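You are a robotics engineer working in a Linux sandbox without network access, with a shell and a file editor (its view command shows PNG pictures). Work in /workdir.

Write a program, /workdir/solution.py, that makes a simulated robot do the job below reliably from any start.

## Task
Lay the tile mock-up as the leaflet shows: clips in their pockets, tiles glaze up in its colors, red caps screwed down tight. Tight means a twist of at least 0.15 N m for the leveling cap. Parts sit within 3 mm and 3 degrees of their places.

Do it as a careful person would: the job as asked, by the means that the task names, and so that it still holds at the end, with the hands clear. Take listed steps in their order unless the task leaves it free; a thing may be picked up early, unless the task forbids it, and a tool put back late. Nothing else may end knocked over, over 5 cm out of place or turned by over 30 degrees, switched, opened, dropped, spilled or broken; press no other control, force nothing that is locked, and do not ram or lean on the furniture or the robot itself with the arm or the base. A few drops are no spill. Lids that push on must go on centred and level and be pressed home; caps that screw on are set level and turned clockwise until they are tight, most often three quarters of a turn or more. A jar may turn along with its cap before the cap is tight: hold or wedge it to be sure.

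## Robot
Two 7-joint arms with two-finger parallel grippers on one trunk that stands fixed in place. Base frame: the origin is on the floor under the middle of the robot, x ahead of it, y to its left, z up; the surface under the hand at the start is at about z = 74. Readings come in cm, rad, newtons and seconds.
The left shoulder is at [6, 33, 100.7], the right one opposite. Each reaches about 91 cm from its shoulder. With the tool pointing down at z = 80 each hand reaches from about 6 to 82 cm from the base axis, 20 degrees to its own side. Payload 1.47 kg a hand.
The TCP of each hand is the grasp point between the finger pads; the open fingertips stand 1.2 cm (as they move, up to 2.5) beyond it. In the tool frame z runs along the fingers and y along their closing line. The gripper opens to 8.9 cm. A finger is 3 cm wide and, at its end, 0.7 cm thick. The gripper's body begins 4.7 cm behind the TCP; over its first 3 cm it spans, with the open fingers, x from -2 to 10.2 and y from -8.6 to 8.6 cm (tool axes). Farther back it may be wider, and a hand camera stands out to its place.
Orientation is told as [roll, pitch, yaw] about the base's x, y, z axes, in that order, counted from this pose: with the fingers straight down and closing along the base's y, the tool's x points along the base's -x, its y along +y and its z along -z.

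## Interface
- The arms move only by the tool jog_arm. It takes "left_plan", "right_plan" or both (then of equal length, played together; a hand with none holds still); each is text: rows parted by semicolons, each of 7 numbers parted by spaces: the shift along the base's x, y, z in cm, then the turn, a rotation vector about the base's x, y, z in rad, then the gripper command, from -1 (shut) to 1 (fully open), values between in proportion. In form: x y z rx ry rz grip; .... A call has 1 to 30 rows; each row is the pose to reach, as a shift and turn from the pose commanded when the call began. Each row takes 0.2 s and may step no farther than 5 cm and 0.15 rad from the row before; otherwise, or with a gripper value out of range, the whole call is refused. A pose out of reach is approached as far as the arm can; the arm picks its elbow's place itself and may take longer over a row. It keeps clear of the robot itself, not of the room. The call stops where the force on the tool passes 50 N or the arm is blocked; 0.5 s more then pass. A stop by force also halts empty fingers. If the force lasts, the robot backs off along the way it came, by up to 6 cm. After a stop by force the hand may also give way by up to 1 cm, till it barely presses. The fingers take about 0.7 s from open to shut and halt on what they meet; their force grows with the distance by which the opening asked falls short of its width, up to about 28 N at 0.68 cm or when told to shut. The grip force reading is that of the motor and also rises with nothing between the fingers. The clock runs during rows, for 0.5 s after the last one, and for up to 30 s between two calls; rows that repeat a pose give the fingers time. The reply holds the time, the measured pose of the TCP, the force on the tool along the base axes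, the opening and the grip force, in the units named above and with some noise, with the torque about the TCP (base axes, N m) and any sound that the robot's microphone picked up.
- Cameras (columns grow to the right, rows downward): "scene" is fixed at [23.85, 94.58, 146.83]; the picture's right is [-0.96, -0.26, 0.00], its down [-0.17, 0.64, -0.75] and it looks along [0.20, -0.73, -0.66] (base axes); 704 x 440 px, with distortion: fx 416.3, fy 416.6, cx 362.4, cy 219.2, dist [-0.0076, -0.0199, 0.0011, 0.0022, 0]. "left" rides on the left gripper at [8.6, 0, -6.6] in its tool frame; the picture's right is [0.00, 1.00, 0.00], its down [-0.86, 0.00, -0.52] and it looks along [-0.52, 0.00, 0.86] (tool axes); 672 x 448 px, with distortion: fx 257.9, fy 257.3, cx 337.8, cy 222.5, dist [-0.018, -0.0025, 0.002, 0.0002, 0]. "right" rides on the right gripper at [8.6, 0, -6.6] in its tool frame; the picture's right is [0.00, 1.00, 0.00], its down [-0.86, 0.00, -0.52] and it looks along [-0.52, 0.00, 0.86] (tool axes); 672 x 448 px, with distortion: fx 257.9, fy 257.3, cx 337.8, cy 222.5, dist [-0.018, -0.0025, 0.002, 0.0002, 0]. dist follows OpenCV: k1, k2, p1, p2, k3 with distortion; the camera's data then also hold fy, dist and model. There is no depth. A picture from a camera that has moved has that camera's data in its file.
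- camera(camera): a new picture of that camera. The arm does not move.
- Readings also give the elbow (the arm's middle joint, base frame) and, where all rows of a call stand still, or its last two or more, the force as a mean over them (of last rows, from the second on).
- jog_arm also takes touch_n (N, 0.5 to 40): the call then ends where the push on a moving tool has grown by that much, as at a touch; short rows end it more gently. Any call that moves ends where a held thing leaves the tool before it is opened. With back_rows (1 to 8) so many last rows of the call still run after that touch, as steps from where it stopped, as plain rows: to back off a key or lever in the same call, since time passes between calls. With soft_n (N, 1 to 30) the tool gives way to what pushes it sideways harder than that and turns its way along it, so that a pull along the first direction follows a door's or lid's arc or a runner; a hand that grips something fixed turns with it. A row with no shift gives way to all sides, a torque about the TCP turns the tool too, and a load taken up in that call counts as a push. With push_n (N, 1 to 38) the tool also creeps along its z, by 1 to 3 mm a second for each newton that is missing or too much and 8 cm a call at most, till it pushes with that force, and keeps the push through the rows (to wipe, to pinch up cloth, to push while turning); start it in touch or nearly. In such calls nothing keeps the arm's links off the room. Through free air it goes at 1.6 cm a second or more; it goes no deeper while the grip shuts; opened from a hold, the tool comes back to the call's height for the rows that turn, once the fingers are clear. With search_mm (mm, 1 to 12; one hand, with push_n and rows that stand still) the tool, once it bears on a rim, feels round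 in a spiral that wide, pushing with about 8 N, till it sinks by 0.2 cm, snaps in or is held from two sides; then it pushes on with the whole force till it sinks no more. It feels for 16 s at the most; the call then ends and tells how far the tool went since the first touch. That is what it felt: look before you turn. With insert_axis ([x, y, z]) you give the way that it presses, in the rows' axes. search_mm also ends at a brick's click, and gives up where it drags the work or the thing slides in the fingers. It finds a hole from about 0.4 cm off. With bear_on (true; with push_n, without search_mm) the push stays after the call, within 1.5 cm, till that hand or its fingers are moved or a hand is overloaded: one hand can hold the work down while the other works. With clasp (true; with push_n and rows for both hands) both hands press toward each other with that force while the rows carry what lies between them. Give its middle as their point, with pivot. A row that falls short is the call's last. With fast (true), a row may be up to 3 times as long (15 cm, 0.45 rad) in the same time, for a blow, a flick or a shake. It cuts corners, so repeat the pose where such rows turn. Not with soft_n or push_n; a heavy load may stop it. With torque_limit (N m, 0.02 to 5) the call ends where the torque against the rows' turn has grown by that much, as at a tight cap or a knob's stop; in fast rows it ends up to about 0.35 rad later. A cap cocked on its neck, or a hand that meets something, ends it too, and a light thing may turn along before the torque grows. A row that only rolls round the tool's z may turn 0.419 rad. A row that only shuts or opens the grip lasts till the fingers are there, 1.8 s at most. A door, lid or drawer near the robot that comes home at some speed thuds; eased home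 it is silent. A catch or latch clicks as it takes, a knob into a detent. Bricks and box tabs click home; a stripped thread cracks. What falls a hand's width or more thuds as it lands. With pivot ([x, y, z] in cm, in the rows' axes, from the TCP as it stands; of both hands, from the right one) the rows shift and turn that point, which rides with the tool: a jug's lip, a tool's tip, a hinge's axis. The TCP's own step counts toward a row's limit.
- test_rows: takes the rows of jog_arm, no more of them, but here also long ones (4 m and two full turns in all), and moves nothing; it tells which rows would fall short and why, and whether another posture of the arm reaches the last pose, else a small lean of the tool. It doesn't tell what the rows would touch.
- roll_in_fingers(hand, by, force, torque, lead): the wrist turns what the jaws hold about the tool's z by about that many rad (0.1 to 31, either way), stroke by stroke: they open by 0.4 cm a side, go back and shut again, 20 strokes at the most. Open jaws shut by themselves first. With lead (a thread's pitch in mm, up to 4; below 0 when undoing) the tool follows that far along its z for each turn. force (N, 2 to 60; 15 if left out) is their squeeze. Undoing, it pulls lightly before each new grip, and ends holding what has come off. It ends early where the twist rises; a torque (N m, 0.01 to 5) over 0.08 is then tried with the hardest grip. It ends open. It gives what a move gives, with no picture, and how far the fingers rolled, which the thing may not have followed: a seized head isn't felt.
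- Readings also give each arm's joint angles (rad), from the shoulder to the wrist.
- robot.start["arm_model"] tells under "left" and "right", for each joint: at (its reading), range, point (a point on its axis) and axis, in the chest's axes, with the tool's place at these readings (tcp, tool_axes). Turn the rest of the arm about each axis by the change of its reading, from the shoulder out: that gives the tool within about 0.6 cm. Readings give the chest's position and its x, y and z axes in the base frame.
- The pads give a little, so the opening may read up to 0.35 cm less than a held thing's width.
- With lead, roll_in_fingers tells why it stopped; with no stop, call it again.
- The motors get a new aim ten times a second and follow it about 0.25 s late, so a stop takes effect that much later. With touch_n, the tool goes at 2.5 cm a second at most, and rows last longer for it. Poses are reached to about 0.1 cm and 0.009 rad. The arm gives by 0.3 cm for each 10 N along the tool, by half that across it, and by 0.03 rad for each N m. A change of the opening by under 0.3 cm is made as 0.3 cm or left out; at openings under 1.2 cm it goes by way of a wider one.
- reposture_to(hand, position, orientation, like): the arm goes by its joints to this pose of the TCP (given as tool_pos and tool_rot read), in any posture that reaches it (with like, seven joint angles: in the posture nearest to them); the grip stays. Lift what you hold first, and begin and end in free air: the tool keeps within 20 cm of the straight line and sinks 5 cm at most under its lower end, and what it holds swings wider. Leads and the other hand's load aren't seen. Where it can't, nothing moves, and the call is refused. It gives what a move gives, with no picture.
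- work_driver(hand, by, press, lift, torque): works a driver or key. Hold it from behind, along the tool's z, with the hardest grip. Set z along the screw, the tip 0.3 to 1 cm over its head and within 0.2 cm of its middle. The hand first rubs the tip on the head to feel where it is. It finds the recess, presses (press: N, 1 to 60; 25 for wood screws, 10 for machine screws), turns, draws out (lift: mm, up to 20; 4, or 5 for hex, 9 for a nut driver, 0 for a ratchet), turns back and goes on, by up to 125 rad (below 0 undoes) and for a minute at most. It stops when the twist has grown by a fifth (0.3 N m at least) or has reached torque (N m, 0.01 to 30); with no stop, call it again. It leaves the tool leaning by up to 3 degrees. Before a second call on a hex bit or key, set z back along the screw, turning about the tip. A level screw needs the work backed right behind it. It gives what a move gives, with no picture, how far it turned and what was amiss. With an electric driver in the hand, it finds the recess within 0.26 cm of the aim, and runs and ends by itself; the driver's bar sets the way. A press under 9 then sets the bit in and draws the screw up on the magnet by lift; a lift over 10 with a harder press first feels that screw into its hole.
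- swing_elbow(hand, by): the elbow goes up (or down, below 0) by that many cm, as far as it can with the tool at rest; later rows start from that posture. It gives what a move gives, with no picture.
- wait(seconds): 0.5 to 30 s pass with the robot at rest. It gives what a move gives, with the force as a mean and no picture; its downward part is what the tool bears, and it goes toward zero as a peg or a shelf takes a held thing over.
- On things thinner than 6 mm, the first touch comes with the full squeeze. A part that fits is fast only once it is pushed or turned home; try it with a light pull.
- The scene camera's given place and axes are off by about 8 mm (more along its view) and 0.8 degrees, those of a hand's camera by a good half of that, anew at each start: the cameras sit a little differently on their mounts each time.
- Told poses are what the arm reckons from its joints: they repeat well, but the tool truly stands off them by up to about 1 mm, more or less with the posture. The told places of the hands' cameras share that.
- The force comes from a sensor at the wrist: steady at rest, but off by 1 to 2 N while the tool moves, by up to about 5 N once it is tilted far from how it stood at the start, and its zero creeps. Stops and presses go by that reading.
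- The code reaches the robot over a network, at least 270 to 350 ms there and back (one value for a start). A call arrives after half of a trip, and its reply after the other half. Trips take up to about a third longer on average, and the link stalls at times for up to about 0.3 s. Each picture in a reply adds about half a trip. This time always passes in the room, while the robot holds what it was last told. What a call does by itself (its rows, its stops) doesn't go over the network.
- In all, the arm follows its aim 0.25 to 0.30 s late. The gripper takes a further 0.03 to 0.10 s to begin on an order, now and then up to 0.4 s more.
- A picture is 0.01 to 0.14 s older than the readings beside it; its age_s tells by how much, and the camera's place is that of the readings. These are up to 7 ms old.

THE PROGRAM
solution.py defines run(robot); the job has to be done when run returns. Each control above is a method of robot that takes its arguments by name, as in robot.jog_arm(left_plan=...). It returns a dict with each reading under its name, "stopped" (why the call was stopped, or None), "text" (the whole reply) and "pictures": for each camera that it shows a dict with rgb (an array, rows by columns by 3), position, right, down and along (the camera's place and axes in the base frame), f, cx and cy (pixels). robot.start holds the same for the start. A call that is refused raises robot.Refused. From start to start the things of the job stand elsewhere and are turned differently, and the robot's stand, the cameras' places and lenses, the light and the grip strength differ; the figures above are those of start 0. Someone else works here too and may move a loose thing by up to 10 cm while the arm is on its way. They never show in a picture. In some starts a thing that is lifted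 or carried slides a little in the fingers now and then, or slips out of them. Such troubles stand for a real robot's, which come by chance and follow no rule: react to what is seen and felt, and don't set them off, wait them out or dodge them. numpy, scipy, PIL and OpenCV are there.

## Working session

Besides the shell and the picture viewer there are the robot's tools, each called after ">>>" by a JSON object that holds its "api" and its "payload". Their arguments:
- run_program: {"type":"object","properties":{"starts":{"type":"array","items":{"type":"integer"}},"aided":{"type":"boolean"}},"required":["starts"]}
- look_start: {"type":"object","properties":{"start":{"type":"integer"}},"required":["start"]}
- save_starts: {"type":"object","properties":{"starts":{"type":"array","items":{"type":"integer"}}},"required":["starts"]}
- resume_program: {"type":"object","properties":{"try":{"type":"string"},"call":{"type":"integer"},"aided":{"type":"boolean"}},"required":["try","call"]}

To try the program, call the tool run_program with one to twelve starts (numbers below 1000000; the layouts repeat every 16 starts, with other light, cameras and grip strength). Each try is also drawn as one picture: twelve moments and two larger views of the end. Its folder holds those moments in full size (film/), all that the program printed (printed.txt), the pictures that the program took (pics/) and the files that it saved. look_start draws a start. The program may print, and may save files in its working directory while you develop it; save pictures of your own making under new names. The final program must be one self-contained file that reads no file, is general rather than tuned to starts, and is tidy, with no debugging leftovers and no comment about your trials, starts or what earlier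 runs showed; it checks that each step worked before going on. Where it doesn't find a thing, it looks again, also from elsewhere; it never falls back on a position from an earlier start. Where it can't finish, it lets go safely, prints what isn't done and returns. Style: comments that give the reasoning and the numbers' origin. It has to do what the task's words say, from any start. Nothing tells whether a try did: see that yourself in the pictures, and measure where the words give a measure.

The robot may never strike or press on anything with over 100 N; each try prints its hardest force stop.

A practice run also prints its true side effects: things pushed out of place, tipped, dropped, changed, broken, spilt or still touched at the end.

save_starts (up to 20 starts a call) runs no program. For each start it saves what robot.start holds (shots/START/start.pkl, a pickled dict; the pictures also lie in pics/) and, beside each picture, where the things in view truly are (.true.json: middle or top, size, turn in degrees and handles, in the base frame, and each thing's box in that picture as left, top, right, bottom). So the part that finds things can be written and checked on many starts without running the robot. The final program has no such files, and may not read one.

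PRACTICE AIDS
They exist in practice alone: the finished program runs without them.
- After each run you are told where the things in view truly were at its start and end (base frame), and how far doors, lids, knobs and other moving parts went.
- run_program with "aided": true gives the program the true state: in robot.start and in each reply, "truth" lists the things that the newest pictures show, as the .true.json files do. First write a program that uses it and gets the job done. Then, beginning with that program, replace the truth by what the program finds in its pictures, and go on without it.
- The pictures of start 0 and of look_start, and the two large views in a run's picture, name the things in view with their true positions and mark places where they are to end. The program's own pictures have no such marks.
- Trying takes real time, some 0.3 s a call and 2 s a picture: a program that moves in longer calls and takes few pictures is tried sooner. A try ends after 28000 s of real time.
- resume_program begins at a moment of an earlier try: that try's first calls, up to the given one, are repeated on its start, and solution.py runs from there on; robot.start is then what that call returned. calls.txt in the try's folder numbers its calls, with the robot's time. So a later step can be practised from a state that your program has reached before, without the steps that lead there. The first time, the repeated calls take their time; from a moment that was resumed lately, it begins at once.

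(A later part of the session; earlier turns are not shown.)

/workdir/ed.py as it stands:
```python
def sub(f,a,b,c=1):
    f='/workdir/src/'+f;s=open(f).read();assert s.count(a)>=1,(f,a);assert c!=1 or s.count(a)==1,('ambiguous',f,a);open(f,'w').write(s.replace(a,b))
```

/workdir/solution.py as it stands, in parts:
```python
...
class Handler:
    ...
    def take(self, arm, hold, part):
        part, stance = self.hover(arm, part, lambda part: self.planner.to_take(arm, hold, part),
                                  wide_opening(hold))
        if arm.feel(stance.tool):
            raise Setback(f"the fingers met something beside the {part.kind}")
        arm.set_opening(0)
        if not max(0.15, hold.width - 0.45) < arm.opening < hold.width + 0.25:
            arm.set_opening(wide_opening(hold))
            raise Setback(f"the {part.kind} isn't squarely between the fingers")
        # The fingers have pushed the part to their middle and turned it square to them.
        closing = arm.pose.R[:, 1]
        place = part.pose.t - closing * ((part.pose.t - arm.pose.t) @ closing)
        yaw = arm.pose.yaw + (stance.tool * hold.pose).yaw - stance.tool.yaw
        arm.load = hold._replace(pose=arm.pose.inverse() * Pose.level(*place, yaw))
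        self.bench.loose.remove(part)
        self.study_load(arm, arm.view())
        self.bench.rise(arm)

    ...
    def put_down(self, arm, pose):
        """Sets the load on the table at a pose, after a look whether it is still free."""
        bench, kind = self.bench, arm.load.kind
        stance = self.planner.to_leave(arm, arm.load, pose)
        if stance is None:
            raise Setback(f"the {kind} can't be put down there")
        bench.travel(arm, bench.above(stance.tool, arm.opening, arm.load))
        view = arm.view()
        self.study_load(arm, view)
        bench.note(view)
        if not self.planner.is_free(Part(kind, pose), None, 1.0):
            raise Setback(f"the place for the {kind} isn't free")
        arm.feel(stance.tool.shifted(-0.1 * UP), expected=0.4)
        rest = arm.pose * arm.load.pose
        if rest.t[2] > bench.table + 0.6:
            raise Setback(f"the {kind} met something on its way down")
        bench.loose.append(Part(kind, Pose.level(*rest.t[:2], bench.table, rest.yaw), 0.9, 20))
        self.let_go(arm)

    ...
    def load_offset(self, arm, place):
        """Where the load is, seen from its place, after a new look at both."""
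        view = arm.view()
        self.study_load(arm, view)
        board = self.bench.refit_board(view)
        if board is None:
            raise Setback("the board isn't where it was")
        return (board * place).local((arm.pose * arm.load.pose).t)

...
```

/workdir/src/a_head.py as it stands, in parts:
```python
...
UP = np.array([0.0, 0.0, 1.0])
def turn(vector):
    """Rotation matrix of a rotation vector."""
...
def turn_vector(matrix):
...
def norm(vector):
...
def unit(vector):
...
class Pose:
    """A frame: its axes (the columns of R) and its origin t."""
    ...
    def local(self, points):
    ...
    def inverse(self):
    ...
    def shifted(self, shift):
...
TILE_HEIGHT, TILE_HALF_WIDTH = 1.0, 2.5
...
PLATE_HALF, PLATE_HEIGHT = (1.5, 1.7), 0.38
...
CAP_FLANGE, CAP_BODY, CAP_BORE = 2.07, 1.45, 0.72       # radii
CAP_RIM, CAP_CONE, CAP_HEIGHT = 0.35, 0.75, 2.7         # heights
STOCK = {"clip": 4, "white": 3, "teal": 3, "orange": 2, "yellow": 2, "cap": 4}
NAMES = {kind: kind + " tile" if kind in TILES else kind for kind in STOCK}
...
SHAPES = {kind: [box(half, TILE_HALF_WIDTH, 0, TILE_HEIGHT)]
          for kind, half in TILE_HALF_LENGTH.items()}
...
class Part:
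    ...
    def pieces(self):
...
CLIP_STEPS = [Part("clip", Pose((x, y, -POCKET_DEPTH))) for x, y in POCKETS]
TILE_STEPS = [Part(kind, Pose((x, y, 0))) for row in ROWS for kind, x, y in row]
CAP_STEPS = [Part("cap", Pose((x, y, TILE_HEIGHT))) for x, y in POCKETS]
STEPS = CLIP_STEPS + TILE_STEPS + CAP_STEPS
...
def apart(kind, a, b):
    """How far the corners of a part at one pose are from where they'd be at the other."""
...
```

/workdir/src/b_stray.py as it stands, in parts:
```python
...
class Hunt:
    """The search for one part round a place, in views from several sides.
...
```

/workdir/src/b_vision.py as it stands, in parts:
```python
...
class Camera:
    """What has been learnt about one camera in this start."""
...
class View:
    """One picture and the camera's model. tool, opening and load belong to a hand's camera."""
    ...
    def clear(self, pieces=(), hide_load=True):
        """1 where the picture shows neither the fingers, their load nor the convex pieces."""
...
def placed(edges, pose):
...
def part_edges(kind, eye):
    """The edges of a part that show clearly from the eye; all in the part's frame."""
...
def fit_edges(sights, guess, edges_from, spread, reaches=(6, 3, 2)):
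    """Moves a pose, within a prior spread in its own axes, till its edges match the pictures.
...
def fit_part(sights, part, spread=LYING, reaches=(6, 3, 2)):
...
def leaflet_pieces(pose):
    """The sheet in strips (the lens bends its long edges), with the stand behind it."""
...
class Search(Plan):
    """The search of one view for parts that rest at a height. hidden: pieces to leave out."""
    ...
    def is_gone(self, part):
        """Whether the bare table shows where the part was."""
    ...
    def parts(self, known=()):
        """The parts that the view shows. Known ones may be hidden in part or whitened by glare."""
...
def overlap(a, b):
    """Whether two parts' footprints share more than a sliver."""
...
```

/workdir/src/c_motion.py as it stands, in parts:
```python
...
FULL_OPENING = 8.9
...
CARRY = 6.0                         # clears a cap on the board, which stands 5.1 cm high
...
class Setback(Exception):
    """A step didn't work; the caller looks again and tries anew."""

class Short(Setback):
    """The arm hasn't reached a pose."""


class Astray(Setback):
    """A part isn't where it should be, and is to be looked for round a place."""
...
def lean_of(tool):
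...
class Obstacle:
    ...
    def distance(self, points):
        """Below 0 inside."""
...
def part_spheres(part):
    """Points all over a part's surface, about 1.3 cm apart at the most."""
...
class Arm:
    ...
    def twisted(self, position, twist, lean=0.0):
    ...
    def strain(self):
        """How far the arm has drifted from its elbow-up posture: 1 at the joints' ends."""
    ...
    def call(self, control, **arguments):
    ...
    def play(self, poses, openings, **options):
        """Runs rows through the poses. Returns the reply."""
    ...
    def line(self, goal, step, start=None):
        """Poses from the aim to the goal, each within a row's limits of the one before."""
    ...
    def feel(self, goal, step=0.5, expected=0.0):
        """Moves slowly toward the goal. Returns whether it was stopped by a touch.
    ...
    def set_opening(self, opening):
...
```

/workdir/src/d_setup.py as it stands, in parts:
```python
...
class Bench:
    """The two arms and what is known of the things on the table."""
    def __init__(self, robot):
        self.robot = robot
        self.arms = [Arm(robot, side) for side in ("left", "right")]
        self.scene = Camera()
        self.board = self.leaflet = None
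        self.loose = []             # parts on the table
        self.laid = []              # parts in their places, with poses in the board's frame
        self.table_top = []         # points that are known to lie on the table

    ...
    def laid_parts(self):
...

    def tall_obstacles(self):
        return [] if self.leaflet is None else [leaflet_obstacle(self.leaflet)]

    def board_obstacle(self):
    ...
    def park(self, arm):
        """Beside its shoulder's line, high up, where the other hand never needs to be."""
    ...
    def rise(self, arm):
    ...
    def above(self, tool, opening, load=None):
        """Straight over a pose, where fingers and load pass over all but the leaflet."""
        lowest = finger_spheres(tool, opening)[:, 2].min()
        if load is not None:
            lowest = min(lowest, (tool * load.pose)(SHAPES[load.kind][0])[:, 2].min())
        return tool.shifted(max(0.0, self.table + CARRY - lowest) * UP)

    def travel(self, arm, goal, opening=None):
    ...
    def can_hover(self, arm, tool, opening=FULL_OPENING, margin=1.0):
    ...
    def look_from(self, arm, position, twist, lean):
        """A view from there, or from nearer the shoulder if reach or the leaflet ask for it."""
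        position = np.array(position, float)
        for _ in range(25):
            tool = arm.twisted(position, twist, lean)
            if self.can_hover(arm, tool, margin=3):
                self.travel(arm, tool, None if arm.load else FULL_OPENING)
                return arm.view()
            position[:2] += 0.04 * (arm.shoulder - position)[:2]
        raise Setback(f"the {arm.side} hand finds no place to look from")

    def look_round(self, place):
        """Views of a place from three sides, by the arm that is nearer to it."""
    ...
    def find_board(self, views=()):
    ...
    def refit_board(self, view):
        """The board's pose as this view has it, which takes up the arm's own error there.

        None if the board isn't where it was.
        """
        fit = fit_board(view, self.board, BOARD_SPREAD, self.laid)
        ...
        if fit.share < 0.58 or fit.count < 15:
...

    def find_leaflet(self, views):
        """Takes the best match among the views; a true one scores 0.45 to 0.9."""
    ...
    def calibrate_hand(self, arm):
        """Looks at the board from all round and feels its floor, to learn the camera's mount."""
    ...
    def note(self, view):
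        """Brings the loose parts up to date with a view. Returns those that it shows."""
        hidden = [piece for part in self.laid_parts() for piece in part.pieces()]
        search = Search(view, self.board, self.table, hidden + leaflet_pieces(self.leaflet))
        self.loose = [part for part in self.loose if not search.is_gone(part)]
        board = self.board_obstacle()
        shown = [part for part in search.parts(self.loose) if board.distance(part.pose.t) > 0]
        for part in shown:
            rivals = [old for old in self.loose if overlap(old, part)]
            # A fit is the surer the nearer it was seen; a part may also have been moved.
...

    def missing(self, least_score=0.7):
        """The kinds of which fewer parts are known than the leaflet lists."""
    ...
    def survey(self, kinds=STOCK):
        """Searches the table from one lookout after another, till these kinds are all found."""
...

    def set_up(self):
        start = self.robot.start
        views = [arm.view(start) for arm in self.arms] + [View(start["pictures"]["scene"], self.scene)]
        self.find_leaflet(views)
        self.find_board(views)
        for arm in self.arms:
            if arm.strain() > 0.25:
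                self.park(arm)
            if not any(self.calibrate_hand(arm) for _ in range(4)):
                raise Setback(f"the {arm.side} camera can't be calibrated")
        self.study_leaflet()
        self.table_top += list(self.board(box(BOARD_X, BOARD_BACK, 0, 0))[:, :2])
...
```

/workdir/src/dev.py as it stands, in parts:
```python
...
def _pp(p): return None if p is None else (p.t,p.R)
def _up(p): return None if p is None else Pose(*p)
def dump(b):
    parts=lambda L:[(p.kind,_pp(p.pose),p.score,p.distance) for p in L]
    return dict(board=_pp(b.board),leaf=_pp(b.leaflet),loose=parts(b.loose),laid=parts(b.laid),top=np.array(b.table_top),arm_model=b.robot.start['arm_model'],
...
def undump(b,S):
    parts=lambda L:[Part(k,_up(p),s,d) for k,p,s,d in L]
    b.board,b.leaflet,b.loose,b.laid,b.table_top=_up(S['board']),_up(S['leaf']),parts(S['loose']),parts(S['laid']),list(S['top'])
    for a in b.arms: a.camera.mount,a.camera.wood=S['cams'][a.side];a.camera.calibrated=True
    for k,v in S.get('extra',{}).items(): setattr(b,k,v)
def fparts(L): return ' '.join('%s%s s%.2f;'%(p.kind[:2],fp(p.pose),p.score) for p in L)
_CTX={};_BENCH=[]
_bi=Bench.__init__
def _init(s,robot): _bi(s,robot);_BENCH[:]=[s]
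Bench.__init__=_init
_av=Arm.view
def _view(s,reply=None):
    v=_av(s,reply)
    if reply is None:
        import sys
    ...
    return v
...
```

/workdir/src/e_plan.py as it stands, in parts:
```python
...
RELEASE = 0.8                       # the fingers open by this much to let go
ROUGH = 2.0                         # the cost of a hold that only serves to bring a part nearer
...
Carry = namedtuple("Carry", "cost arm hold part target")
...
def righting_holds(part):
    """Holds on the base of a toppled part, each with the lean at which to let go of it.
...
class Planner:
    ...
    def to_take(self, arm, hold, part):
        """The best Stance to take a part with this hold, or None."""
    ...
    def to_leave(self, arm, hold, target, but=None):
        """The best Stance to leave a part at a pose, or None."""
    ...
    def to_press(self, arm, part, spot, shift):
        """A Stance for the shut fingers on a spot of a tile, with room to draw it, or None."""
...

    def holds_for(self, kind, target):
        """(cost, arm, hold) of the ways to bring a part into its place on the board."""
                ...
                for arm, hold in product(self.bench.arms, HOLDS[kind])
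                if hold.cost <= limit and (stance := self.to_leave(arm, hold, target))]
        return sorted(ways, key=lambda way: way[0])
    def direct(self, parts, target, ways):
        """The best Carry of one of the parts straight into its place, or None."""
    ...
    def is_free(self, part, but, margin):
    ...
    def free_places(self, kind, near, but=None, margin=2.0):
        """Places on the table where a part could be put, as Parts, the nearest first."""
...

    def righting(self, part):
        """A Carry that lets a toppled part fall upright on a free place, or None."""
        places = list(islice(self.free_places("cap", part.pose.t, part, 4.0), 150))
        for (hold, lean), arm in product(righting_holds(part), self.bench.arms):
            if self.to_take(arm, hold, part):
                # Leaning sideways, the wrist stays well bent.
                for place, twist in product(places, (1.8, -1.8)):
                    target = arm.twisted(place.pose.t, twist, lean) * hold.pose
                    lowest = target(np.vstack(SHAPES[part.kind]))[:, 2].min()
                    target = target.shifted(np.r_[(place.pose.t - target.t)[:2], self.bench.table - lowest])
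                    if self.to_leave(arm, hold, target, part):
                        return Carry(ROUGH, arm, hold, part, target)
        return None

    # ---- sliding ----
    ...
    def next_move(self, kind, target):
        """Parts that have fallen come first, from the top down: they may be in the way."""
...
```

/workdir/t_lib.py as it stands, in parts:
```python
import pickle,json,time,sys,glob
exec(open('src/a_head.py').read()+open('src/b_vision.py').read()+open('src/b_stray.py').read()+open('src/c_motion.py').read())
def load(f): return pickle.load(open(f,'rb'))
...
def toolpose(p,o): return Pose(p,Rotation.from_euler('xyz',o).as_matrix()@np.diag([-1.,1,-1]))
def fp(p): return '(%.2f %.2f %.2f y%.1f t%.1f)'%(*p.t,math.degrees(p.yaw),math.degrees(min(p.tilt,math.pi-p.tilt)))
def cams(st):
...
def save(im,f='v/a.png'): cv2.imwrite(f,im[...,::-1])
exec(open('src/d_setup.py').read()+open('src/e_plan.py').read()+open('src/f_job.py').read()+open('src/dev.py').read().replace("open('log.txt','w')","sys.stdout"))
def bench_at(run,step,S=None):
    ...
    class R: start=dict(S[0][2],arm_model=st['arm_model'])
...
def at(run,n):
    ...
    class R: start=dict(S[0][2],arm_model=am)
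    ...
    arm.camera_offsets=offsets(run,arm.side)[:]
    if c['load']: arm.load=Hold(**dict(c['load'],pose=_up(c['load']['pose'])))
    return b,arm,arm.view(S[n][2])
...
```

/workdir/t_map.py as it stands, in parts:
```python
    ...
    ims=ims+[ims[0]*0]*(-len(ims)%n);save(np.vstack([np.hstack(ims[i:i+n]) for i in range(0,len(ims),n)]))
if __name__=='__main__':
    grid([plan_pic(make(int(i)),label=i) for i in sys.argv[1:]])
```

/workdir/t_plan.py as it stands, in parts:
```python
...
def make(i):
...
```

```bash
cd /workdir && python3 - <<'EOF'
from ed import sub
sub('d_setup.py','''    def tall_obstacles(self):''','''    @contextmanager
    def without(self, part):
        """For planning as if a loose part were gone."""
        loose = self.loose
        self.loose = [other for other in loose if other is not part]
        yield
        self.loose = loose

    def tall_obstacles(self):''')
sub('d_setup.py','''(tool * load.pose)(SHAPES[load.kind][0])[:, 2].min())
        return tool.shifted(max(0.0, self.table + CARRY - lowest) * UP)
''','''part_spheres(Part(load.kind, tool * load.pose))[:, 2].min())
        tops = [piece[:, 2].max() + 0.9 for part in self.loose if part.stray for piece in part.pieces()]
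        return tool.shifted(max(0.0, max([self.table + CARRY, *tops]) - lowest) * UP)
''')
sub('d_setup.py','''        """A view from there, or from nearer the shoulder if reach or the leaflet ask for it."""
        position = np.array(position, float)
        for _ in range(25):
            tool = arm.twisted(position, twist, lean)
            if self.can_hover(arm, tool, margin=3):
                self.travel(arm, tool, None if arm.load else FULL_OPENING)
                return arm.view()
            position[:2] += 0.04 * (arm.shoulder - position)[:2]
''','''        """A view from there, or from a more homely pose if reach or the leaflet ask for it."""
        home = np.r_[arm.shoulder[:2] + 32 * unit((position - arm.shoulder)[:2]), position[2]]
        for k in np.linspace(0, 1, 25):
            tool = arm.twisted(position + k * (home - position), twist, lean * (1 - k * k))
            if self.can_hover(arm, tool, margin=3):
                self.travel(arm, tool, None if arm.load else FULL_OPENING)
                return arm.view()
''')
sub('d_setup.py','''        hidden = [piece for part in self.laid_parts() for piece in part.pieces()]
        search = Search(view, self.board, self.table, hidden + leaflet_pieces(self.leaflet))
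        self.loose = [part for part in self.loose if not search.is_gone(part)]
        board = self.board_obstacle()
        shown = [part for part in search.parts(self.loose) if board.distance(part.pose.t) > 0]
        for part in shown:
''','''        strays = [part for part in self.loose if part.stray]
        hidden = [piece for part in self.laid_parts() + strays for piece in part.pieces()]
        search = Search(view, self.board, self.table, hidden + leaflet_pieces(self.leaflet))
        self.loose = [part for part in self.loose if part.stray or not search.is_gone(part)]
        shown = [part for part in search.parts([part for part in self.loose if not part.stray])
                 if self.board_obstacle().distance(part.pose.t) > 0.5
                 and not any(overlap(stray, part) for stray in strays)]
        for part in shown:
''')
sub('d_setup.py','''    def set_up(self):
        start = self.robot.start
        views = [arm.view(start) for arm in self.arms] + [View(start["pictures"]["scene"], self.scene)]
        self.find_leaflet(views)
        self.find_board(views)
        for arm in self.arms:
            if arm.strain() > 0.25:
                self.park(arm)
            if not any(self.calibrate_hand(arm) for _ in range(4)):
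                raise Setback(f"the {arm.side} camera can't be calibrated")
''','''    # ---- checking, and finding what has gone astray ----

    def looks_at_board(self, views):
        """(view, the board's pose in it) for the views that show the board in its place."""
        return [(view, board) for view in views if (board := self.refit_board(view))]

    def is_in_place(self, step, looks):
        """Whether a look shows a step's part in its place; None if none shows the place."""
        verdict = None
        for view, board in looks:
            part = Part(step.kind, board * step.pose)
            top = part.pose.t[2] + {"clip": PLATE_HEIGHT, "cap": CAP_HEIGHT}.get(step.kind, TILE_HEIGHT)
            higher = [piece for other in self.laid_parts() + self.loose for piece in other.pieces()
                      if piece[:, 2].max() > top + 0.3]
            fit = fit_part([(view, view.clear(higher))], part, (0.3, 0.3, 0.3, 0.1, 0.1, 0.1))
            # In its place a part measures up to 2 mm off; up on a rib, 4.5 mm or more.
            if fit.share > 0.6 and fit.count > 15 and apart(step.kind, fit.pose, part.pose) < 0.3:
                return True
            if fit.in_view > 30 and norm(part.pose.t - view.pose.t) < 30:
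                verdict = False
        return verdict

    def review(self, looks):
        """Strikes off the laid parts that have left their places. Pinned ones can't have."""
        for step in self.laid[:]:
            pinned = any(other.pose.t[2] > step.pose.t[2] and overlap(step, other)
                         for other in self.laid)
            if not pinned and self.is_in_place(step, looks) is False:
                self.laid.remove(step)

    def hunt(self, kind, place, views):
        """Searches the views for a part of a kind that isn't known yet, however it lies."""
        part = Hunt(kind, place, views, self.board, self.loose + self.laid_parts(),
                    leaflet_pieces(self.leaflet)).part()
        if part is None:
            return False
        lowest, highest = np.percentile(part.pose(SHAPES[kind][0] * (1, 1, 0))[:, 2], (0, 100))
        if self.table - 0.35 < lowest and highest < self.table + 0.35:
            level = Pose.level(*part.pose.t[:2], self.table, part.pose.yaw)
            self.loose = [other for other in self.loose if other.stray or not overlap(other, part)]
            self.loose.append(Part(kind, level, max(part.score, 0.75), 20))
        else:
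            self.loose.append(Part(kind, part.pose, max(part.score, 0.75), 20, stray=True))
        return True

    def look_over(self, place, step=None, kind=None):
        """Brings all round a place up to date, where a part of a kind may have fallen.

        It may have fallen right into the place of the step at hand.
        """
        views = self.look_round(place)
        looks = self.looks_at_board(views)
        if not looks and self.board_obstacle().distance(place) < 8:
            self.find_board(views)
            looks = self.looks_at_board(views)
        self.loose = [part for part in self.loose
                      if not part.stray or norm((part.pose.t - place)[:2]) > 13]
        if step and kind == step.kind != "cap" and self.is_in_place(step, looks):
            self.laid.append(step)
        elif kind:
            self.hunt(kind, place, views)
        for view in views:
            self.note(view)
        # A stray hides edges of the parts that it lies on.
        if not any(part.stray for part in self.loose):
            self.review(looks)
        for other in STOCK:
            while other in self.missing() and self.hunt(other, place, views):
                pass

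    def search(self, step):
        """Searches the whole table for a step's part, at last also for one that has fallen."""
        self.survey([step.kind])
        low, high = np.min(self.table_top, 0), np.max(self.table_top, 0)
        for x, y in product(*(np.linspace(a + 6, b - 6, 1 + math.ceil((b - a - 12) / 24))
                              for a, b in zip(low, high))):
            if any(part.kind == step.kind for part in self.loose):
                return
            self.look_over(np.array([x, y, self.table]), kind=step.kind)

    def set_up(self):
        if self.board is None:
            start = self.robot.start
            views = [*self.first_views, View(start["pictures"]["scene"], self.scene)]
            self.find_leaflet(views)
            self.find_board(views)
        for arm in self.arms:
            if arm.strain() > 0.25:
                self.park(arm)
            if arm.camera.wood is None and not any(self.calibrate_hand(arm) for _ in range(3)):
                raise Setback(f"the {arm.side} camera can't be calibrated")
''')
sub('d_setup.py','''        self.scene = Camera()
''','''        self.scene = Camera()
        self.first_views = [arm.view(robot.start) for arm in self.arms]
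''')
EOF
cat > src/f_job.py <<'EOF'
# --------------------------------------------------------------------------------------
# Handling one part
# --------------------------------------------------------------------------------------

THREAD_START = 1.86                 # a cap slides down its stem till it is this high over the floor
THREAD_LEAD = 2.5                   # mm a turn
TWIST = 0.25                        # N m: well over the 0.15 asked, and the pads still hold
DOWNWARD = [0, 0, -1]


def follow_load(arm, view, fresh=False):
    """Keeps up with a load that slides along the pads or turns between them.

    The first look after the grip tells how the camera misjudges this load in this hold.
    """
    kind, pose = arm.load.kind, arm.load.pose
    if fresh:
        arm.load_bias = Pose()
    if arm.load.turns == 1:         # a toppled part isn't set down exactly
        return
    seen = arm.load_bias * pose
    fit = fit_edges([(view, view.clear(hide_load=False))], arm.pose,
                    lambda eye: placed(part_edges(kind, seen.local(eye)), seen),
                    np.array([0.2, 0.03, 0.4, 0.005, 0.06, 0.005]), (12, 6, 3, 2))
    slide = arm.pose.inverse() * fit.pose
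    change = apart(kind, slide * pose, pose) if fit.share > 0.6 else 0
    # The misjudgement is up to 3.5 mm at a corner; it changes by under 2 from look to look.
    if fresh and 0 < change < 0.45:
        arm.load_bias = slide
    elif change > 0.2:
        arm.load = arm.load._replace(pose=slide * pose)


class Handler:
    def __init__(self, bench):
        self.bench, self.planner = bench, Planner(bench)
        self.trying = None          # the arm and the tool pose of the stance now being tried

    # ---- taking, sliding and putting down ----

    def go_over(self, arm, stance):
        self.trying = arm, stance.tool
        opening = arm.opening if arm.load else stance.opening
        self.bench.travel(arm, self.bench.above(stance.tool, opening, arm.load),
                          None if arm.load else opening)

    def approach(self, arm, part, stance_for):
        """Goes over a loose part and looks, till it lies where it is expected.

        Returns the part as seen from there, and the stance for it.
        """
        bench, settled = self.bench, False
        for _ in range(4):
            stance = stance_for(part)
            if stance is None:
                break
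            if settled:
                return part, stance
            self.go_over(arm, stance)
            if part.stray:          # one view can't better the three that found it
                return part, stance
            shown = [new for new in bench.note(arm.view()) if new.kind == part.kind]
            seen = min(shown, key=lambda new: norm(new.pose.t - part.pose.t), default=None)
            if seen is None or not overlap(seen, part):
                bench.loose = [other for other in bench.loose if other is not part]
                raise Astray(part.kind, part.pose.t, "isn't where it was")
            settled, part = apart(part.kind, seen.pose, part.pose) < 0.8, seen
        raise Setback(f"the {arm.side} hand can't get at a {NAMES[part.kind]}")

    def reach_round(self, arm, hold, part):
        """Brings the open fingers down on both sides of a part. Returns it and the stance."""
        part, stance = self.approach(arm, part, lambda part: self.planner.to_take(arm, hold, part))
        if abs(stance.opening - arm.asked_opening) > 0.1:
            arm.set_opening(stance.opening)
        self.bench.loose.remove(part)
        if arm.feel(stance.tool):
            raise Astray(part.kind, part.pose.t, "is in the fingers' way")
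        return part, stance

    def take(self, arm, hold, part):
        part, stance = self.reach_round(arm, hold, part)
        arm.set_opening(0)
        if not max(0.15, hold.width - 0.45) < arm.opening < hold.width + 0.25:
            arm.set_opening(stance.opening)
            raise Astray(part.kind, part.pose.t, "isn't squarely between the fingers")
        # The fingers have pushed the part to their middle and turned it square to them.
        error = arm.pose.inverse() * stance.tool.shifted(-stance.lift * UP)
        error = Pose(error.t * (1, 0, 1), turn(turn_vector(error.R) * (0, 1, 0)))
        arm.load = hold._replace(pose=error * hold.pose)
        follow_load(arm, arm.view(), fresh=True)
        self.bench.rise(arm)

    def slide(self, arm, part, spot, shift):
        """Draws a tile along under the fingertips, which hold better than the table does."""
        part, stance = self.approach(arm, part, lambda part: self.planner.to_press(arm, part, spot, shift))
        self.bench.loose.remove(part)
        touched = arm.feel(stance.tool.shifted(-0.5 * UP), 0.3, expected=0.9)
        if not touched or arm.pose.t[2] > stance.tool.t[2] + 0.5:
            raise Astray(part.kind, part.pose.t, "isn't under the fingers")
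        rows = [arm.aim] * 3 + arm.line(arm.aim.shifted(shift), 0.7)
        arm.play(rows, [0] * len(rows), push_n=14, insert_axis=DOWNWARD)
        self.bench.rise(arm)
        if part.stray:
            raise Astray(part.kind, part.pose.t + shift, "has been drawn along")
        self.bench.loose.append(Part(part.kind, part.pose.shifted(shift), 0.75, 40))

    def let_go(self, arm, room=RELEASE):
        opening, arm.load = arm.load.width + room, None
        arm.set_opening(opening)
        self.bench.rise(arm)

    def put_down(self, arm, pose):
        """Sets the load on the table at a pose, after a look whether it is still free."""
        bench, kind = self.bench, arm.load.kind
        stance = self.planner.to_leave(arm, arm.load, pose)
        if stance:
            self.go_over(arm, stance)
            view = arm.view()
            follow_load(arm, view)
            bench.note(view)
            stance = self.planner.to_leave(arm, arm.load, pose)
        if stance is None or not self.planner.is_free(Part(kind, pose), None, 1.0):
            raise Setback(f"a {NAMES[kind]} can't be put down there")
        touched = arm.feel(stance.tool.shifted(-0.4 * UP), 0.4, expected=0.7)
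        rest = arm.pose * arm.load.pose
        if not touched or arm.pose.t[2] > stance.tool.t[2] + 0.6:
            raise Setback(f"a {NAMES[kind]} doesn't come down on the table")
        toppled = arm.load.turns == 1
        self.let_go(arm, 2.0 if toppled else RELEASE)
        if toppled:
            raise Astray(kind, rest.t, "has been let fall upright")
        bench.loose.append(Part(kind, Pose.level(*rest.t[:2], bench.table, rest.yaw), 0.9, 20))

    def clear_hand(self, arm):
        """Puts the load down on the nearest free place."""
        if arm.load.turns == 1:
            move = self.planner.release(arm, arm.load, lean_of(arm.aim), arm.pose.t)
            poses = [move] if move else []
        else:
            poses = (part.pose for part in self.planner.free_places(arm.load.kind, arm.pose.t))
        for pose in islice(poses, 400):
            if self.planner.to_leave(arm, arm.load, pose):
                return self.put_down(arm, pose)
        raise Setback(f"there is no place to put a {NAMES[arm.load.kind]} down")

    # ---- setting a part into its place ----

    def aim_at(self, arm, step):
        """Carries the load over its place and looks, till it is right over it.

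        Returns the Stance for it.
        """
        bench = self.bench
        board, settled = bench.board, False
        for _ in range(4):
            stance = self.planner.to_leave(arm, arm.load, board * step.pose)
            if stance is None:
                break
            if settled:
                return stance
            self.go_over(arm, stance)
            view = arm.view()
            follow_load(arm, view)
            before, board = board, bench.refit_board(view)
            settled = board is not None and norm(board(step.pose.t) - before(step.pose.t)) < 0.6
            if board is None:
                bench.find_board([view])
                board = bench.board
        raise Setback(f"the {arm.side} hand can't bring a {NAMES[step.kind]} to its place")

    def load_offset(self, arm, step):
        """Where the load is, seen from its place, after a new look at both."""
        view = arm.view()
        follow_load(arm, view)
        board = self.bench.refit_board(view)
        if board is None:
            raise Setback("the board isn't where it was")
        return (board * step.pose).local((arm.pose * arm.load.pose).t)

    def inspect(self, arm, step):
        """Books a step as done if the picture bears that out."""
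        bench = self.bench
        if not bench.is_in_place(step, bench.looks_at_board([arm.view()])):
            raise Astray(step.kind, bench.board(step.pose.t), "doesn't show in its place")
        bench.laid.append(step)

    def set_clip(self, arm, step):
        tool = self.aim_at(arm, step).tool
        arm.move(tool.shifted((arm.aim.t[2] - tool.t[2]) * UP))
        arm.feel(tool.shifted(-0.3 * UP), expected=0.5)
        offset = self.load_offset(arm, step)
        if norm(offset[:2]) > 0.4 or offset[2] > 1.2:
            raise Setback("a clip misses its pocket")
        if offset[2] > 0.3:
            # The pocket leaves 0.5 mm a side. A clip that is in would drag the board round.
            arm.play([arm.aim] * 5, [0] * 5, push_n=10, search_mm=3, insert_axis=DOWNWARD)
        self.let_go(arm)
        self.inspect(arm, step)

    def set_tile(self, arm, step):
        stance = self.aim_at(arm, step)
        tool = stance.tool.shifted(-stance.lift * UP)
        # The stems leave 0.7 mm beside a tile, so it passes them 3 mm farther off.
        row = step.pose.t[1]
        away = self.bench.board.R[:, 1] * np.sign(abs(row) - 5.5) * np.sign(row)
        arm.move(tool.shifted(0.3 * away + (arm.aim.t[2] - tool.t[2]) * UP))
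        if (arm.feel(tool.shifted(0.3 * away + 1.3 * UP))
                or arm.feel(tool.shifted(0.05 * away + max(stance.lift, 0.1) * UP), 0.3)):
            raise Setback("a tile meets something on its way down")
        if norm(self.load_offset(arm, step)[:2]) > 0.25:
            raise Setback("a tile isn't over its cell")
        self.let_go(arm)
        self.inspect(arm, step)

    def set_cap(self, arm, step):
        tool = self.aim_at(arm, step).tool
        start = THREAD_START - step.pose.t[2]
        arm.move(tool.shifted((arm.aim.t[2] - tool.t[2]) * UP))
        arm.feel(tool.shifted((start - 0.4) * UP), 0.3, expected=0.6)
        offset = self.load_offset(arm, step)
        if norm(offset[:2]) > 0.5:
            raise Setback("a cap misses its stem")
        if offset[2] > start + 0.4:
            arm.play([arm.aim] * 5, [0] * 5, push_n=8, search_mm=3, insert_axis=DOWNWARD)
            if self.load_offset(arm, step)[2] > start + 0.4:
                raise Setback("a cap doesn't go onto its stem")
        # A quarter turn under a light push starts the thread before the fingers let go.
        stem = Pose((arm.pose * arm.load.pose).t)
        rows = [stem * Pose.level(0, 0, 0, -0.133 * k) * stem.inverse() * arm.aim
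                for k in range(1, 13)]
        arm.play(rows, [0] * len(rows), push_n=4)
        if norm(arm.load.pose(CAP_HEIGHT / 2 * UP)[:2]) > 0.3 or abs(lean_of(arm.aim)) > 0.05:
            self.let_go(arm)
            raise Astray("cap", stem.t, "has slid off the tool's axis")
        arm.load = None
        self.screw_down(arm, step)

    def screw_down(self, arm, step):
        """Turns the cap between the fingers till it is tight; that takes 17 to 18 rad."""
        for _ in range(2):
            stopped = arm.call(arm.robot.roll_in_fingers, hand=arm.side, by=20, force=15,
                               torque=TWIST, lead=THREAD_LEAD)["stopped"]
            arm.aim, arm.asked_opening = arm.pose, arm.opening
            if stopped:
                break
        if arm.opening < 2 * CAP_BODY + RELEASE:
            arm.set_opening(2 * CAP_BODY + 1.4)
        self.bench.rise(arm)
        if "torque asked" not in str(stopped):
            self.bench.park(arm)
            raise Astray("cap", self.bench.board(step.pose.t), "isn't tight")
        self.inspect(arm, step)

    def screw_on(self, part, step):
        """Goes on screwing a cap that has been left on its thread."""
        upright = Pose(part.pose.t)
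        move = self.planner.direct([part], upright, self.planner.holds_for("cap", upright, part))
        if move is None:
            raise Setback("no hand gets at a cap on its stem")
        self.reach_round(move.arm, move.hold, part)
        self.screw_down(move.arm, step)


# --------------------------------------------------------------------------------------
# The job
# --------------------------------------------------------------------------------------

PATIENCE = 24                       # so many things are tried for one part before giving up


class Job:
    def __init__(self, robot):
        self.bench = Bench(robot)
        self.handler = Handler(self.bench)
        self.planner = self.handler.planner
        self.leads = []             # (place, kind) to look over before going on
        self.settings = 0           # how often the part in hand has been brought to its place
        self.last_setback = None

    def carry(self, arm, step):
        """Sets the part in hand. After two tries in vain it is put down, to be taken anew."""
        if self.settings >= 2 or arm.load.kind != step.kind:
            self.handler.clear_hand(arm)
            self.leads.append((self.bench.board(step.pose.t), None))
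            return
        self.settings += 1
        setters = {"clip": self.handler.set_clip, "cap": self.handler.set_cap}
        setters.get(step.kind, self.handler.set_tile)(arm, step)

    def fetch(self, step):
        bench, handler = self.bench, self.handler
        if not any(part.kind == step.kind for part in bench.loose):
            bench.search(step)
            if not any(part.kind == step.kind for part in bench.loose):
                raise GiveUp(f"a {NAMES[step.kind]} isn't to be found")
        for part, stem in product(bench.loose, CAP_STEPS):
            x, y, z = bench.board.local(part.pose.t)
            if (part.kind == "cap" and stem not in bench.laid and part.pose.tilt < 0.2
                    and norm(stem.pose.t[:2] - (x, y)) < 0.6 and z < THREAD_START + 0.3):
                part.pose = Pose(part.pose.t)
                return handler.screw_on(part, stem)
        target = bench.board * step.pose
        move = self.planner.next_move(step.kind, target)
        if move is None:
            part = max(bench.loose, key=lambda part: (part.stray, part.kind == step.kind))
            bench.loose.remove(part)
            raise Astray(part.kind, part.pose.t, "lies where no hand gets at it")
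        if isinstance(move, Slide):
            return handler.slide(*move)
        self.settings = 0 if move.target is target else 2
        handler.take(move.arm, move.hold, move.part)
        if move.target is not target:
            handler.put_down(move.arm, move.target)

    def advance(self, step):
        """Does the next thing that is needed for a step, or only looks if there is none."""
        holder = next((arm for arm in self.bench.arms if arm.load), None)
        if holder:
            self.carry(holder, step)
        elif self.leads:
            place, kind = self.leads[-1]
            self.bench.look_over(place, step, kind)
            self.leads.pop()
        else:
            self.fetch(step)

    def attempt(self, action, *arguments):
        """Runs an action, and learns from a setback. Returns whether there was none."""
        self.handler.trying = None
        try:
            action(*arguments)
            return True
        except Setback as setback:
            self.last_setback = setback
            if isinstance(setback, Astray):
                self.leads.append((setback.place, setback.kind))
            if self.handler.trying:
                self.planner.failures.append(self.handler.trying)
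            return False

    def complete(self, steps):
        """Works till the steps are all done, always at the first one that isn't."""
        laid, most, tries = self.bench.laid, 0, 0
        while (step := next((step for step in steps if step not in laid), None)) or self.leads:
            most, tries = max(most, len(laid)), 0 if len(laid) > most else tries + 1
            if tries > PATIENCE:
                raise GiveUp(self.last_setback)
            self.attempt(self.advance, step)

    def work(self):
        if not any(self.attempt(self.bench.set_up) for _ in range(3)):
            raise GiveUp(self.last_setback)
        # Each stage is looked over before the next one pins it down.
        for steps in (CLIP_STEPS, CLIP_STEPS + TILE_STEPS, STEPS):
            self.complete(steps)
            self.leads.append((self.bench.board.t, None))
            self.complete(steps)

    def withdraw(self):
        """Puts down what is in hand, and takes both hands away."""
        for arm in self.bench.arms:
            for _ in range(3):
                if arm.load:
                    self.attempt(self.handler.clear_hand, arm)
            if not any(self.attempt(self.bench.park, arm) for _ in range(2)):
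                print(f"The {arm.side} arm can't withdraw: {self.last_setback}.")


def run(robot):
    job = Job(robot)
    try:
        job.work()
        print("The mock-up is laid: 4 clips, 10 tiles, 4 caps tight.")
    except GiveUp as reason:
        undone = [NAMES[step.kind] for step in STEPS if step not in job.bench.laid]
        print(f"Stopped: {reason}. Not in place: {', '.join(undone) or 'nothing, but unchecked'}.")
    job.withdraw()
EOF
python3 - <<'EOF'
import sys;sys.path.insert(0,'/workdir')
from ed import sub
sub('c_motion.py','''class Short(Setback):''','''class GiveUp(Exception):
    """The job can't be finished."""


class Short(Setback):''')
sub('e_plan.py','''    def holds_for(self, kind, target):''','''    def holds_for(self, kind, target, but=None):''')
sub('e_plan.py','''(stance := self.to_leave(arm, hold, target))]''','''(stance := self.to_leave(arm, hold, target, but))]''')
sub('e_plan.py','''    def righting(self, part):
        """A Carry that lets a toppled part fall upright on a free place, or None."""
        places = list(islice(self.free_places("cap", part.pose.t, part, 4.0), 150))
        for (hold, lean), arm in product(righting_holds(part), self.bench.arms):
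            if self.to_take(arm, hold, part):
                # Leaning sideways, the wrist stays well bent.
                for place, twist in product(places, (1.8, -1.8)):
                    target = arm.twisted(place.pose.t, twist, lean) * hold.pose
                    lowest = target(np.vstack(SHAPES[part.kind]))[:, 2].min()
                    target = target.shifted(np.r_[(place.pose.t - target.t)[:2], self.bench.table - lowest])
                    if self.to_leave(arm, hold, target, part):
                        return Carry(ROUGH, arm, hold, part, target)
        return None
''','''    def tilted_places(self, arm, hold, lean, near, but=None):
        """Poses on free places for a part that a hand lets go of at a lean."""
        # Leaning sideways, the wrist stays well bent.
        for place, twist in product(islice(self.free_places("cap", near, but, 4.0), 150), (1.8, -1.8)):
            pose = Pose(place.pose.t, (arm.twisted(place.pose.t, twist, lean) * hold.pose).R)
            yield pose.shifted((self.bench.table - part_spheres(Part(hold.kind, pose))[:, 2].min()) * UP)

    def righting(self, part):
        """A Carry that lets a toppled part fall upright on a free place, or None."""
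        for (hold, lean), arm in product(righting_holds(part), self.bench.arms):
            if self.to_take(arm, hold, part):
                for target in self.tilted_places(arm, hold, lean, part.pose.t, part):
                    if self.to_leave(arm, hold, target, part):
                        return Carry(ROUGH, arm, hold, part, target)
        return None
''')
sub('f_job.py','''            move = self.planner.release(arm, arm.load, lean_of(arm.aim), arm.pose.t)
            poses = [move] if move else []
''','''            poses = self.planner.tilted_places(arm, arm.load, lean_of(arm.aim), arm.pose.t)
''')
EOF
cat > t_plan2.py <<'EOF'
from t_map import *
def fh(h):
    t=h.pose.inverse();return 'w%.1f lean%.2f sh%.1f'%(h.width,lean_of(t),t.t[0] if h.width!=7.25 else t.t[1])
def simulate(b,quiet=1.55):
    P=Planner(b);ok=True
    for step in STEPS:
        t0=time.time();target=b.board*step.pose;out=[]
        for _ in range(6):
            m=P.next_move(step.kind,target)
            if not m: out.append('NO MOVE '+fparts([p for p in b.loose if p.kind==step.kind]));ok=False;break
            if isinstance(m,Slide):
                out.append('slide %s lean%.2f %s by %s'%(m.arm.side[0],P.to_press(*m).cost,fp(m.part.pose),m.shift[:2].round(1)));m.part.pose=m.part.pose.shifted(m.shift)
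            elif m.target is target:
                s=P.to_leave(m.arm,m.hold,target);out.append('%s %s c%.2f d%.2f o%.1f'%(m.arm.side[0],fh(m.hold),m.cost,s.lift,P.to_take(m.arm,m.hold,m.part).opening));break
            else: out.append('relay %s %s %s %s->%s'%(m.part.kind,m.arm.side[0],fh(m.hold),fp(m.part.pose),fp(m.target)));m.part.pose=m.target
        else: ok=False;out.append('LOOP')
        b.loose.remove(m.part if m and m.part.kind==step.kind else [p for p in b.loose if p.kind==step.kind][0]);b.laid.append(step)
        if len(out)>1 or not m or m.cost>quiet+.8*(step.kind in('white','teal')): print(' ',step.kind,step.pose.t[:2],' | '.join(out).replace(' t0.0',''),'%.1fs'%(time.time()-t0),flush=True)
    return ok
if __name__=='__main__':
  for i in map(int,sys.argv[1:]):
    b=make(i);b.loose=[p for p in b.loose if p.score>.6];print('==',i);simulate(b)
EOF
sed -i '/^def steps/,/yield .cap/d' t_plan.py
python3 - <<'EOF'
import sys;sys.path.insert(0,'/workdir')
from ed import sub
sub('dev.py',"parts=lambda L:[(p.kind,_pp(p.pose),p.score,p.distance) for p in L]","parts=lambda L:[(p.kind,_pp(p.pose),p.score,p.distance,p.stray) for p in L]")
sub('dev.py',"parts=lambda L:[Part(k,_up(p),s,d) for k,p,s,d in L]","parts=lambda L:[Part(k,_up(p),*r) for k,p,*r in L]")
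sub('dev.py',"    for a in b.arms: a.camera.mount","    b.laid[:]=[min(STEPS,key=lambda s:norm(s.pose.t-p.pose.t)) for p in b.laid]\n    for a in b.arms: a.camera.mount")
sub('dev.py',"def fparts(L): return ' '.join('%s%s s%.2f;'%(p.kind[:2],fp(p.pose),p.score) for p in L)","def fparts(L): return ' '.join('%s%s s%.2f%s;'%(p.kind[:2],fp(p.pose),p.score,' STRAY'*p.stray) for p in L)")
sub('dev.py',"math.degrees(min(p.tilt,math.pi-p.tilt)))","math.degrees(p.tilt))")
sub('dev.py',"def _init(s,robot): _bi(s,robot);_BENCH[:]=[s]","def _init(s,robot): _BENCH[:]=[s];_bi(s,robot)")
sub('dev.py',"    v=_av(s,reply)\n","    if reply is not None and s.side not in reply.get('pictures',{}): return None\n    v=_av(s,reply)\n")
EOF
sed -i "s/Hold(\*\*dict(c\['load'\],/Hold(**dict(dict(turns=2,**{}),**dict(c['load'],/; s/pose=_up(c\['load'\]\['pose'\]))))*/pose=_up(c['load']['pose']))))/" t_lib.py; grep -n "Hold" t_lib.py
(time python3 t_plan2.py 0 1 2 3 4 5 6 7 8 9 10 11 12 13 14 15) 2>&1 | cut -c1-240
```

```text
52:    if c['load']: arm.load=Hold(**dict(dict(turns=2,**{}),**dict(c['load'],pose=_up(c['load']['pose']))))
== 0
  yellow [-11.625   8.25 ] r w7.2 lean0.00 sh0.0 c1.61 d0.32 o8.8 0.2s
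  yellow [11.625 -2.75 ] r w7.2 lean0.00 sh0.0 c1.59 d0.32 o8.8 0.5s
  cap [ 3.9 -5.5] relay cap l w2.9 lean0.12 sh0.2 (29.59 -34.51 73.98 y-0.0)->(34.75 -15.65 73.98 y-0.0) | l w2.9 lean0.00 sh0.0 c0.30 d0.00 o5.1 0.8s
== 1
  clip [ 3.9 -5.5] relay clip r w1.3 lean0.55 sh0.0 (86.65 -19.06 74.00 y103.6)->(67.18 -6.69 74.00 y-0.0) | r w0.4 lean0.00 sh0.0 c0.40 d0.00 o2.6 0.1s
  yellow [11.625 -2.75 ] r w7.2 lean0.00 sh0.0 c1.63 d0.32 o8.8 0.5s
  white [ 7.75 -8.25] slide l lean0.40 (76.59 61.26 74.00 y132.4) by [-4.  0.] | l w5.0 lean0.25 sh0.0 c2.72 d0.92 o6.6 2.0s
  cap [-11.6  -5.5] relay cap r w2.9 lean0.00 sh0.0 (61.54 -34.48 74.00 y-0.0)->(55.18 -6.69 74.00 y-0.0) | l w2.9 lean0.00 sh0.0 c0.31 d0.00 o5.1 0.3s
== 2
  yellow [-11.625   8.25 ] r w7.2 lean0.40 sh-0.1 c2.38 d0.32 o8.8 0.2s
  orange [11.625  8.25 ] r w7.2 lean0.00 sh0.0 c1.56 d0.32 o8.8 0.4s
  orange [-11.625  -2.75 ] r w7.2 lean0.00 sh0.0 c1.64 d0.32 o8.8 0.5s
== 3
  yellow [-11.625   8.25 ] l w5.0 lean0.25 sh0.0 c2.29 d0.32 o6.6 0.2s
  orange [-11.625  -2.75 ] r w7.2 lean0.12 sh-0.0 c1.86 d0.32 o8.8 0.4s
  yellow [11.625 -2.75 ] slide r lean0.55 (84.38 -15.12 74.06 y149.8) by [-4.  0.] | r w7.2 lean0.40 sh-0.1 c2.36 d0.32 o8.8 1.8s
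== 4
  clip [ 3.9 -5.5] relay clip r w1.3 lean0.12 sh0.1 (74.93 -13.61 74.03 y114.5)->(67.74 -11.01 74.03 y30.0) | r w0.4 lean0.12 sh0.2 c0.65 d0.00 o2.6 0.1s
  yellow [11.625 -2.75 ] r w7.2 lean0.00 sh0.0 c1.63 d0.32 o8.8 0.5s
== 5
  yellow [-11.625   8.25 ] r w7.2 lean0.55 sh-0.1 c2.62 d0.32 o8.8 0.2s
  orange [11.625  8.25 ] r w7.2 lean0.00 sh0.0 c1.60 d0.32 o8.8 0.4s
  orange [-11.625  -2.75 ] r w7.2 lean0.00 sh0.0 c1.81 d0.32 o8.8 0.5s
  yellow [11.625 -2.75 ] r w7.2 lean0.00 sh0.0 c1.59 d0.32 o8.8 0.6s
== 6
  orange [11.625  8.25 ] r w7.2 lean0.12 sh-0.0 c1.80 d0.32 o8.8 0.3s
  orange [-11.625  -2.75 ] r w7.2 lean0.55 sh-0.1 c2.59 d0.32 o8.8 0.4s
  yellow [11.625 -2.75 ] r w7.2 lean0.00 sh0.0 c1.60 d0.32 o8.8 0.6s
  teal [-7.75 -8.25] l w5.0 lean0.12 sh1.0 c2.68 d0.92 o6.6 0.9s
  cap [-3.9  5.5] relay cap r w2.9 lean0.00 sh0.0 (57.09 -20.78 74.02 y-0.0)->(60.80 -8.01 74.02 y-0.0) | l w2.9 lean0.00 sh0.0 c0.35 d0.00 o5.1 0.4s
  cap [-11.6  -5.5] relay cap r w2.9 lean0.00 sh0.0 (66.51 -24.48 74.02 y-0.0)->(60.80 -8.01 74.02 y-0.0) | l w2.9 lean0.00 sh0.0 c0.36 d0.00 o5.1 0.3s
== 7
  orange [-11.625  -2.75 ] r w7.2 lean0.00 sh0.0 c1.64 d0.32 o8.8 0.7s
  yellow [11.625 -2.75 ] l w7.2 lean0.00 sh0.0 c1.64 d0.32 o8.8 0.5s
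  cap [ 3.9 -5.5] relay cap r w2.9 lean0.12 sh0.2 (27.24 -44.73 73.98 y-0.0)->(33.06 -25.19 73.98 y-0.0) | l w2.9 lean0.00 sh0.0 c0.28 d0.00 o5.1 0.3s
== 8
== 9
  clip [ 3.9 -5.5] relay clip r w1.3 lean0.55 sh0.3 (86.85 -36.10 73.97 y124.8)->(64.14 -29.05 73.97 y150.0) | r w0.4 lean0.00 sh0.0 c0.39 d0.00 o2.6 0.2s
  yellow [-11.625   8.25 ] r w7.2 lean0.25 sh-0.1 c2.07 d0.32 o8.8 0.2s
  orange [11.625  8.25 ] r w7.2 lean0.00 sh0.0 c1.58 d0.32 o8.8 0.3s
  orange [-11.625  -2.75 ] r w7.2 lean0.00 sh0.0 c1.63 d0.32 o8.8 0.5s
  yellow [11.625 -2.75 ] r w7.2 lean0.00 sh0.0 c1.56 d0.32 o8.8 0.6s
  teal [-7.75 -8.25] l w5.0 lean0.12 sh0.0 c2.37 d0.92 o6.6 0.9s
  white [ 7.75 -8.25] l w5.0 lean0.40 sh0.1 c2.91 d0.92 o6.6 0.9s
  cap [ 3.9 -5.5] relay cap r w2.9 lean0.12 sh0.2 (75.29 -12.81 73.97 y-0.0)->(58.14 -21.05 73.97 y-0.0) | r w2.9 lean0.00 sh0.0 c0.50 d0.00 o5.1 0.3s
== 10
  yellow [-11.625   8.25 ] l w7.2 lean0.12 sh0.8 c2.00 d0.32 o8.8 0.1s
  orange [-11.625  -2.75 ] relay orange r w7.2 lean0.00 sh0.0 (68.34 -21.37 74.03 y55.4)->(57.03 -7.73 74.03 y-0.0) | l w7.2 lean0.00 sh0.0 c1.50 d0.32 o8.8 1.0s
  yellow [11.625 -2.75 ] r w7.2 lean0.12 sh0.8 c1.94 d0.32 o8.8 0.6s
== 11
  orange [11.625  8.25 ] r w7.2 lean0.00 sh0.0 c1.60 d0.32 o8.8 0.5s
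  orange [-11.625  -2.75 ] l w7.2 lean0.00 sh0.0 c1.60 d0.32 o8.8 0.4s
  yellow [11.625 -2.75 ] r w5.0 lean0.25 sh0.0 c2.79 d0.92 o6.6 0.6s
  white [ 7.75 -8.25] relay white l w5.0 lean0.55 sh3.7 (78.50 57.25 74.02 y135.8)->(61.95 34.10 74.02 y90.0) | l w5.0 lean0.00 sh0.0 c2.25 d0.92 o6.6 1.4s
== 12
  yellow [11.625 -2.75 ] r w7.2 lean0.12 sh-0.0 c1.81 d0.32 o8.8 0.5s
  teal [-7.75 -8.25] l w5.0 lean0.00 sh0.0 c2.49 d0.92 o6.6 0.9s
  white [ 7.75 -8.25] l w5.0 lean0.00 sh0.0 c3.67 d0.92 o5.7 0.9s
== 13
  yellow [-11.625   8.25 ] l w5.0 lean0.25 sh0.0 c2.26 d0.32 o6.6 0.2s
  orange [-11.625  -2.75 ] r w7.2 lean0.12 sh-0.0 c1.91 d0.32 o8.8 0.5s
  yellow [11.625 -2.75 ] slide r lean0.70 (89.35 -22.41 74.02 y123.7) by [-2.8  2.8] | relay yellow r w7.2 lean0.55 sh0.7 (86.52 -19.59 74.02 y123.7)->(69.96 -12.07 74.02 y-0.0) | r w7.2 lean0.00 sh0.0 c1.58 d0.32 o8.8 3.2s
  teal [-7.75 -8.25] slide l lean0.40 (77.79 6.67 74.02 y79.5) by [-4.2  4.2] | l w5.0 lean0.25 sh0.0 c2.76 d0.92 o6.6 2.7s
  white [ 7.75 -8.25] slide l lean0.40 (80.41 50.31 74.02 y101.2) by [-6.  0.] | l w5.0 lean0.00 sh0.0 c2.24 d0.92 o6.6 2.0s
== 14
  yellow [-11.625   8.25 ] r w7.2 lean0.00 sh0.0 c1.62 d0.32 o8.8 0.3s
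  orange [-11.625  -2.75 ] r w7.2 lean0.40 sh-0.1 c2.28 d0.32 o8.8 0.6s
  yellow [11.625 -2.75 ] relay yellow r w7.2 lean0.00 sh0.0 (76.00 -40.63 74.02 y169.8)->(46.22 -13.74 74.02 y90.0) | l w7.2 lean0.00 sh0.0 c1.53 d0.32 o8.8 1.3s
  teal [ 0.   -2.75] l w5.0 lean0.00 sh0.0 c2.40 d0.92 o6.6 1.2s
  teal [-7.75 -8.25] l w5.0 lean0.12 sh0.0 c2.67 d0.92 o6.6 0.6s
  white [ 7.75 -8.25] l w5.0 lean0.12 sh1.0 c2.71 d0.92 o6.6 0.6s
  cap [11.6  5.5] relay cap r w2.9 lean0.00 sh0.0 (65.17 -13.47 74.02 y-0.0)->(58.22 -11.74 74.02 y-0.0) | l w2.9 lean0.00 sh0.0 c0.34 d0.00 o5.1 0.4s
  cap [ 3.9 -5.5] relay cap r w2.9 lean0.40 sh0.7 (83.82 -23.22 74.02 y-0.0)->(58.22 -11.74 74.02 y-0.0) | l w2.9 lean0.00 sh0.0 c0.37 d0.00 o5.1 0.3s
== 15
  yellow [-11.625   8.25 ] r w7.2 lean0.00 sh0.8 c1.73 d0.32 o8.8 0.2s
  teal [-7.75 -8.25] r w5.0 lean0.12 sh1.0 c4.25 d0.92 o5.7 0.8s

real	2m18.847s
user	2m10.047s
sys	0m0.279s
```

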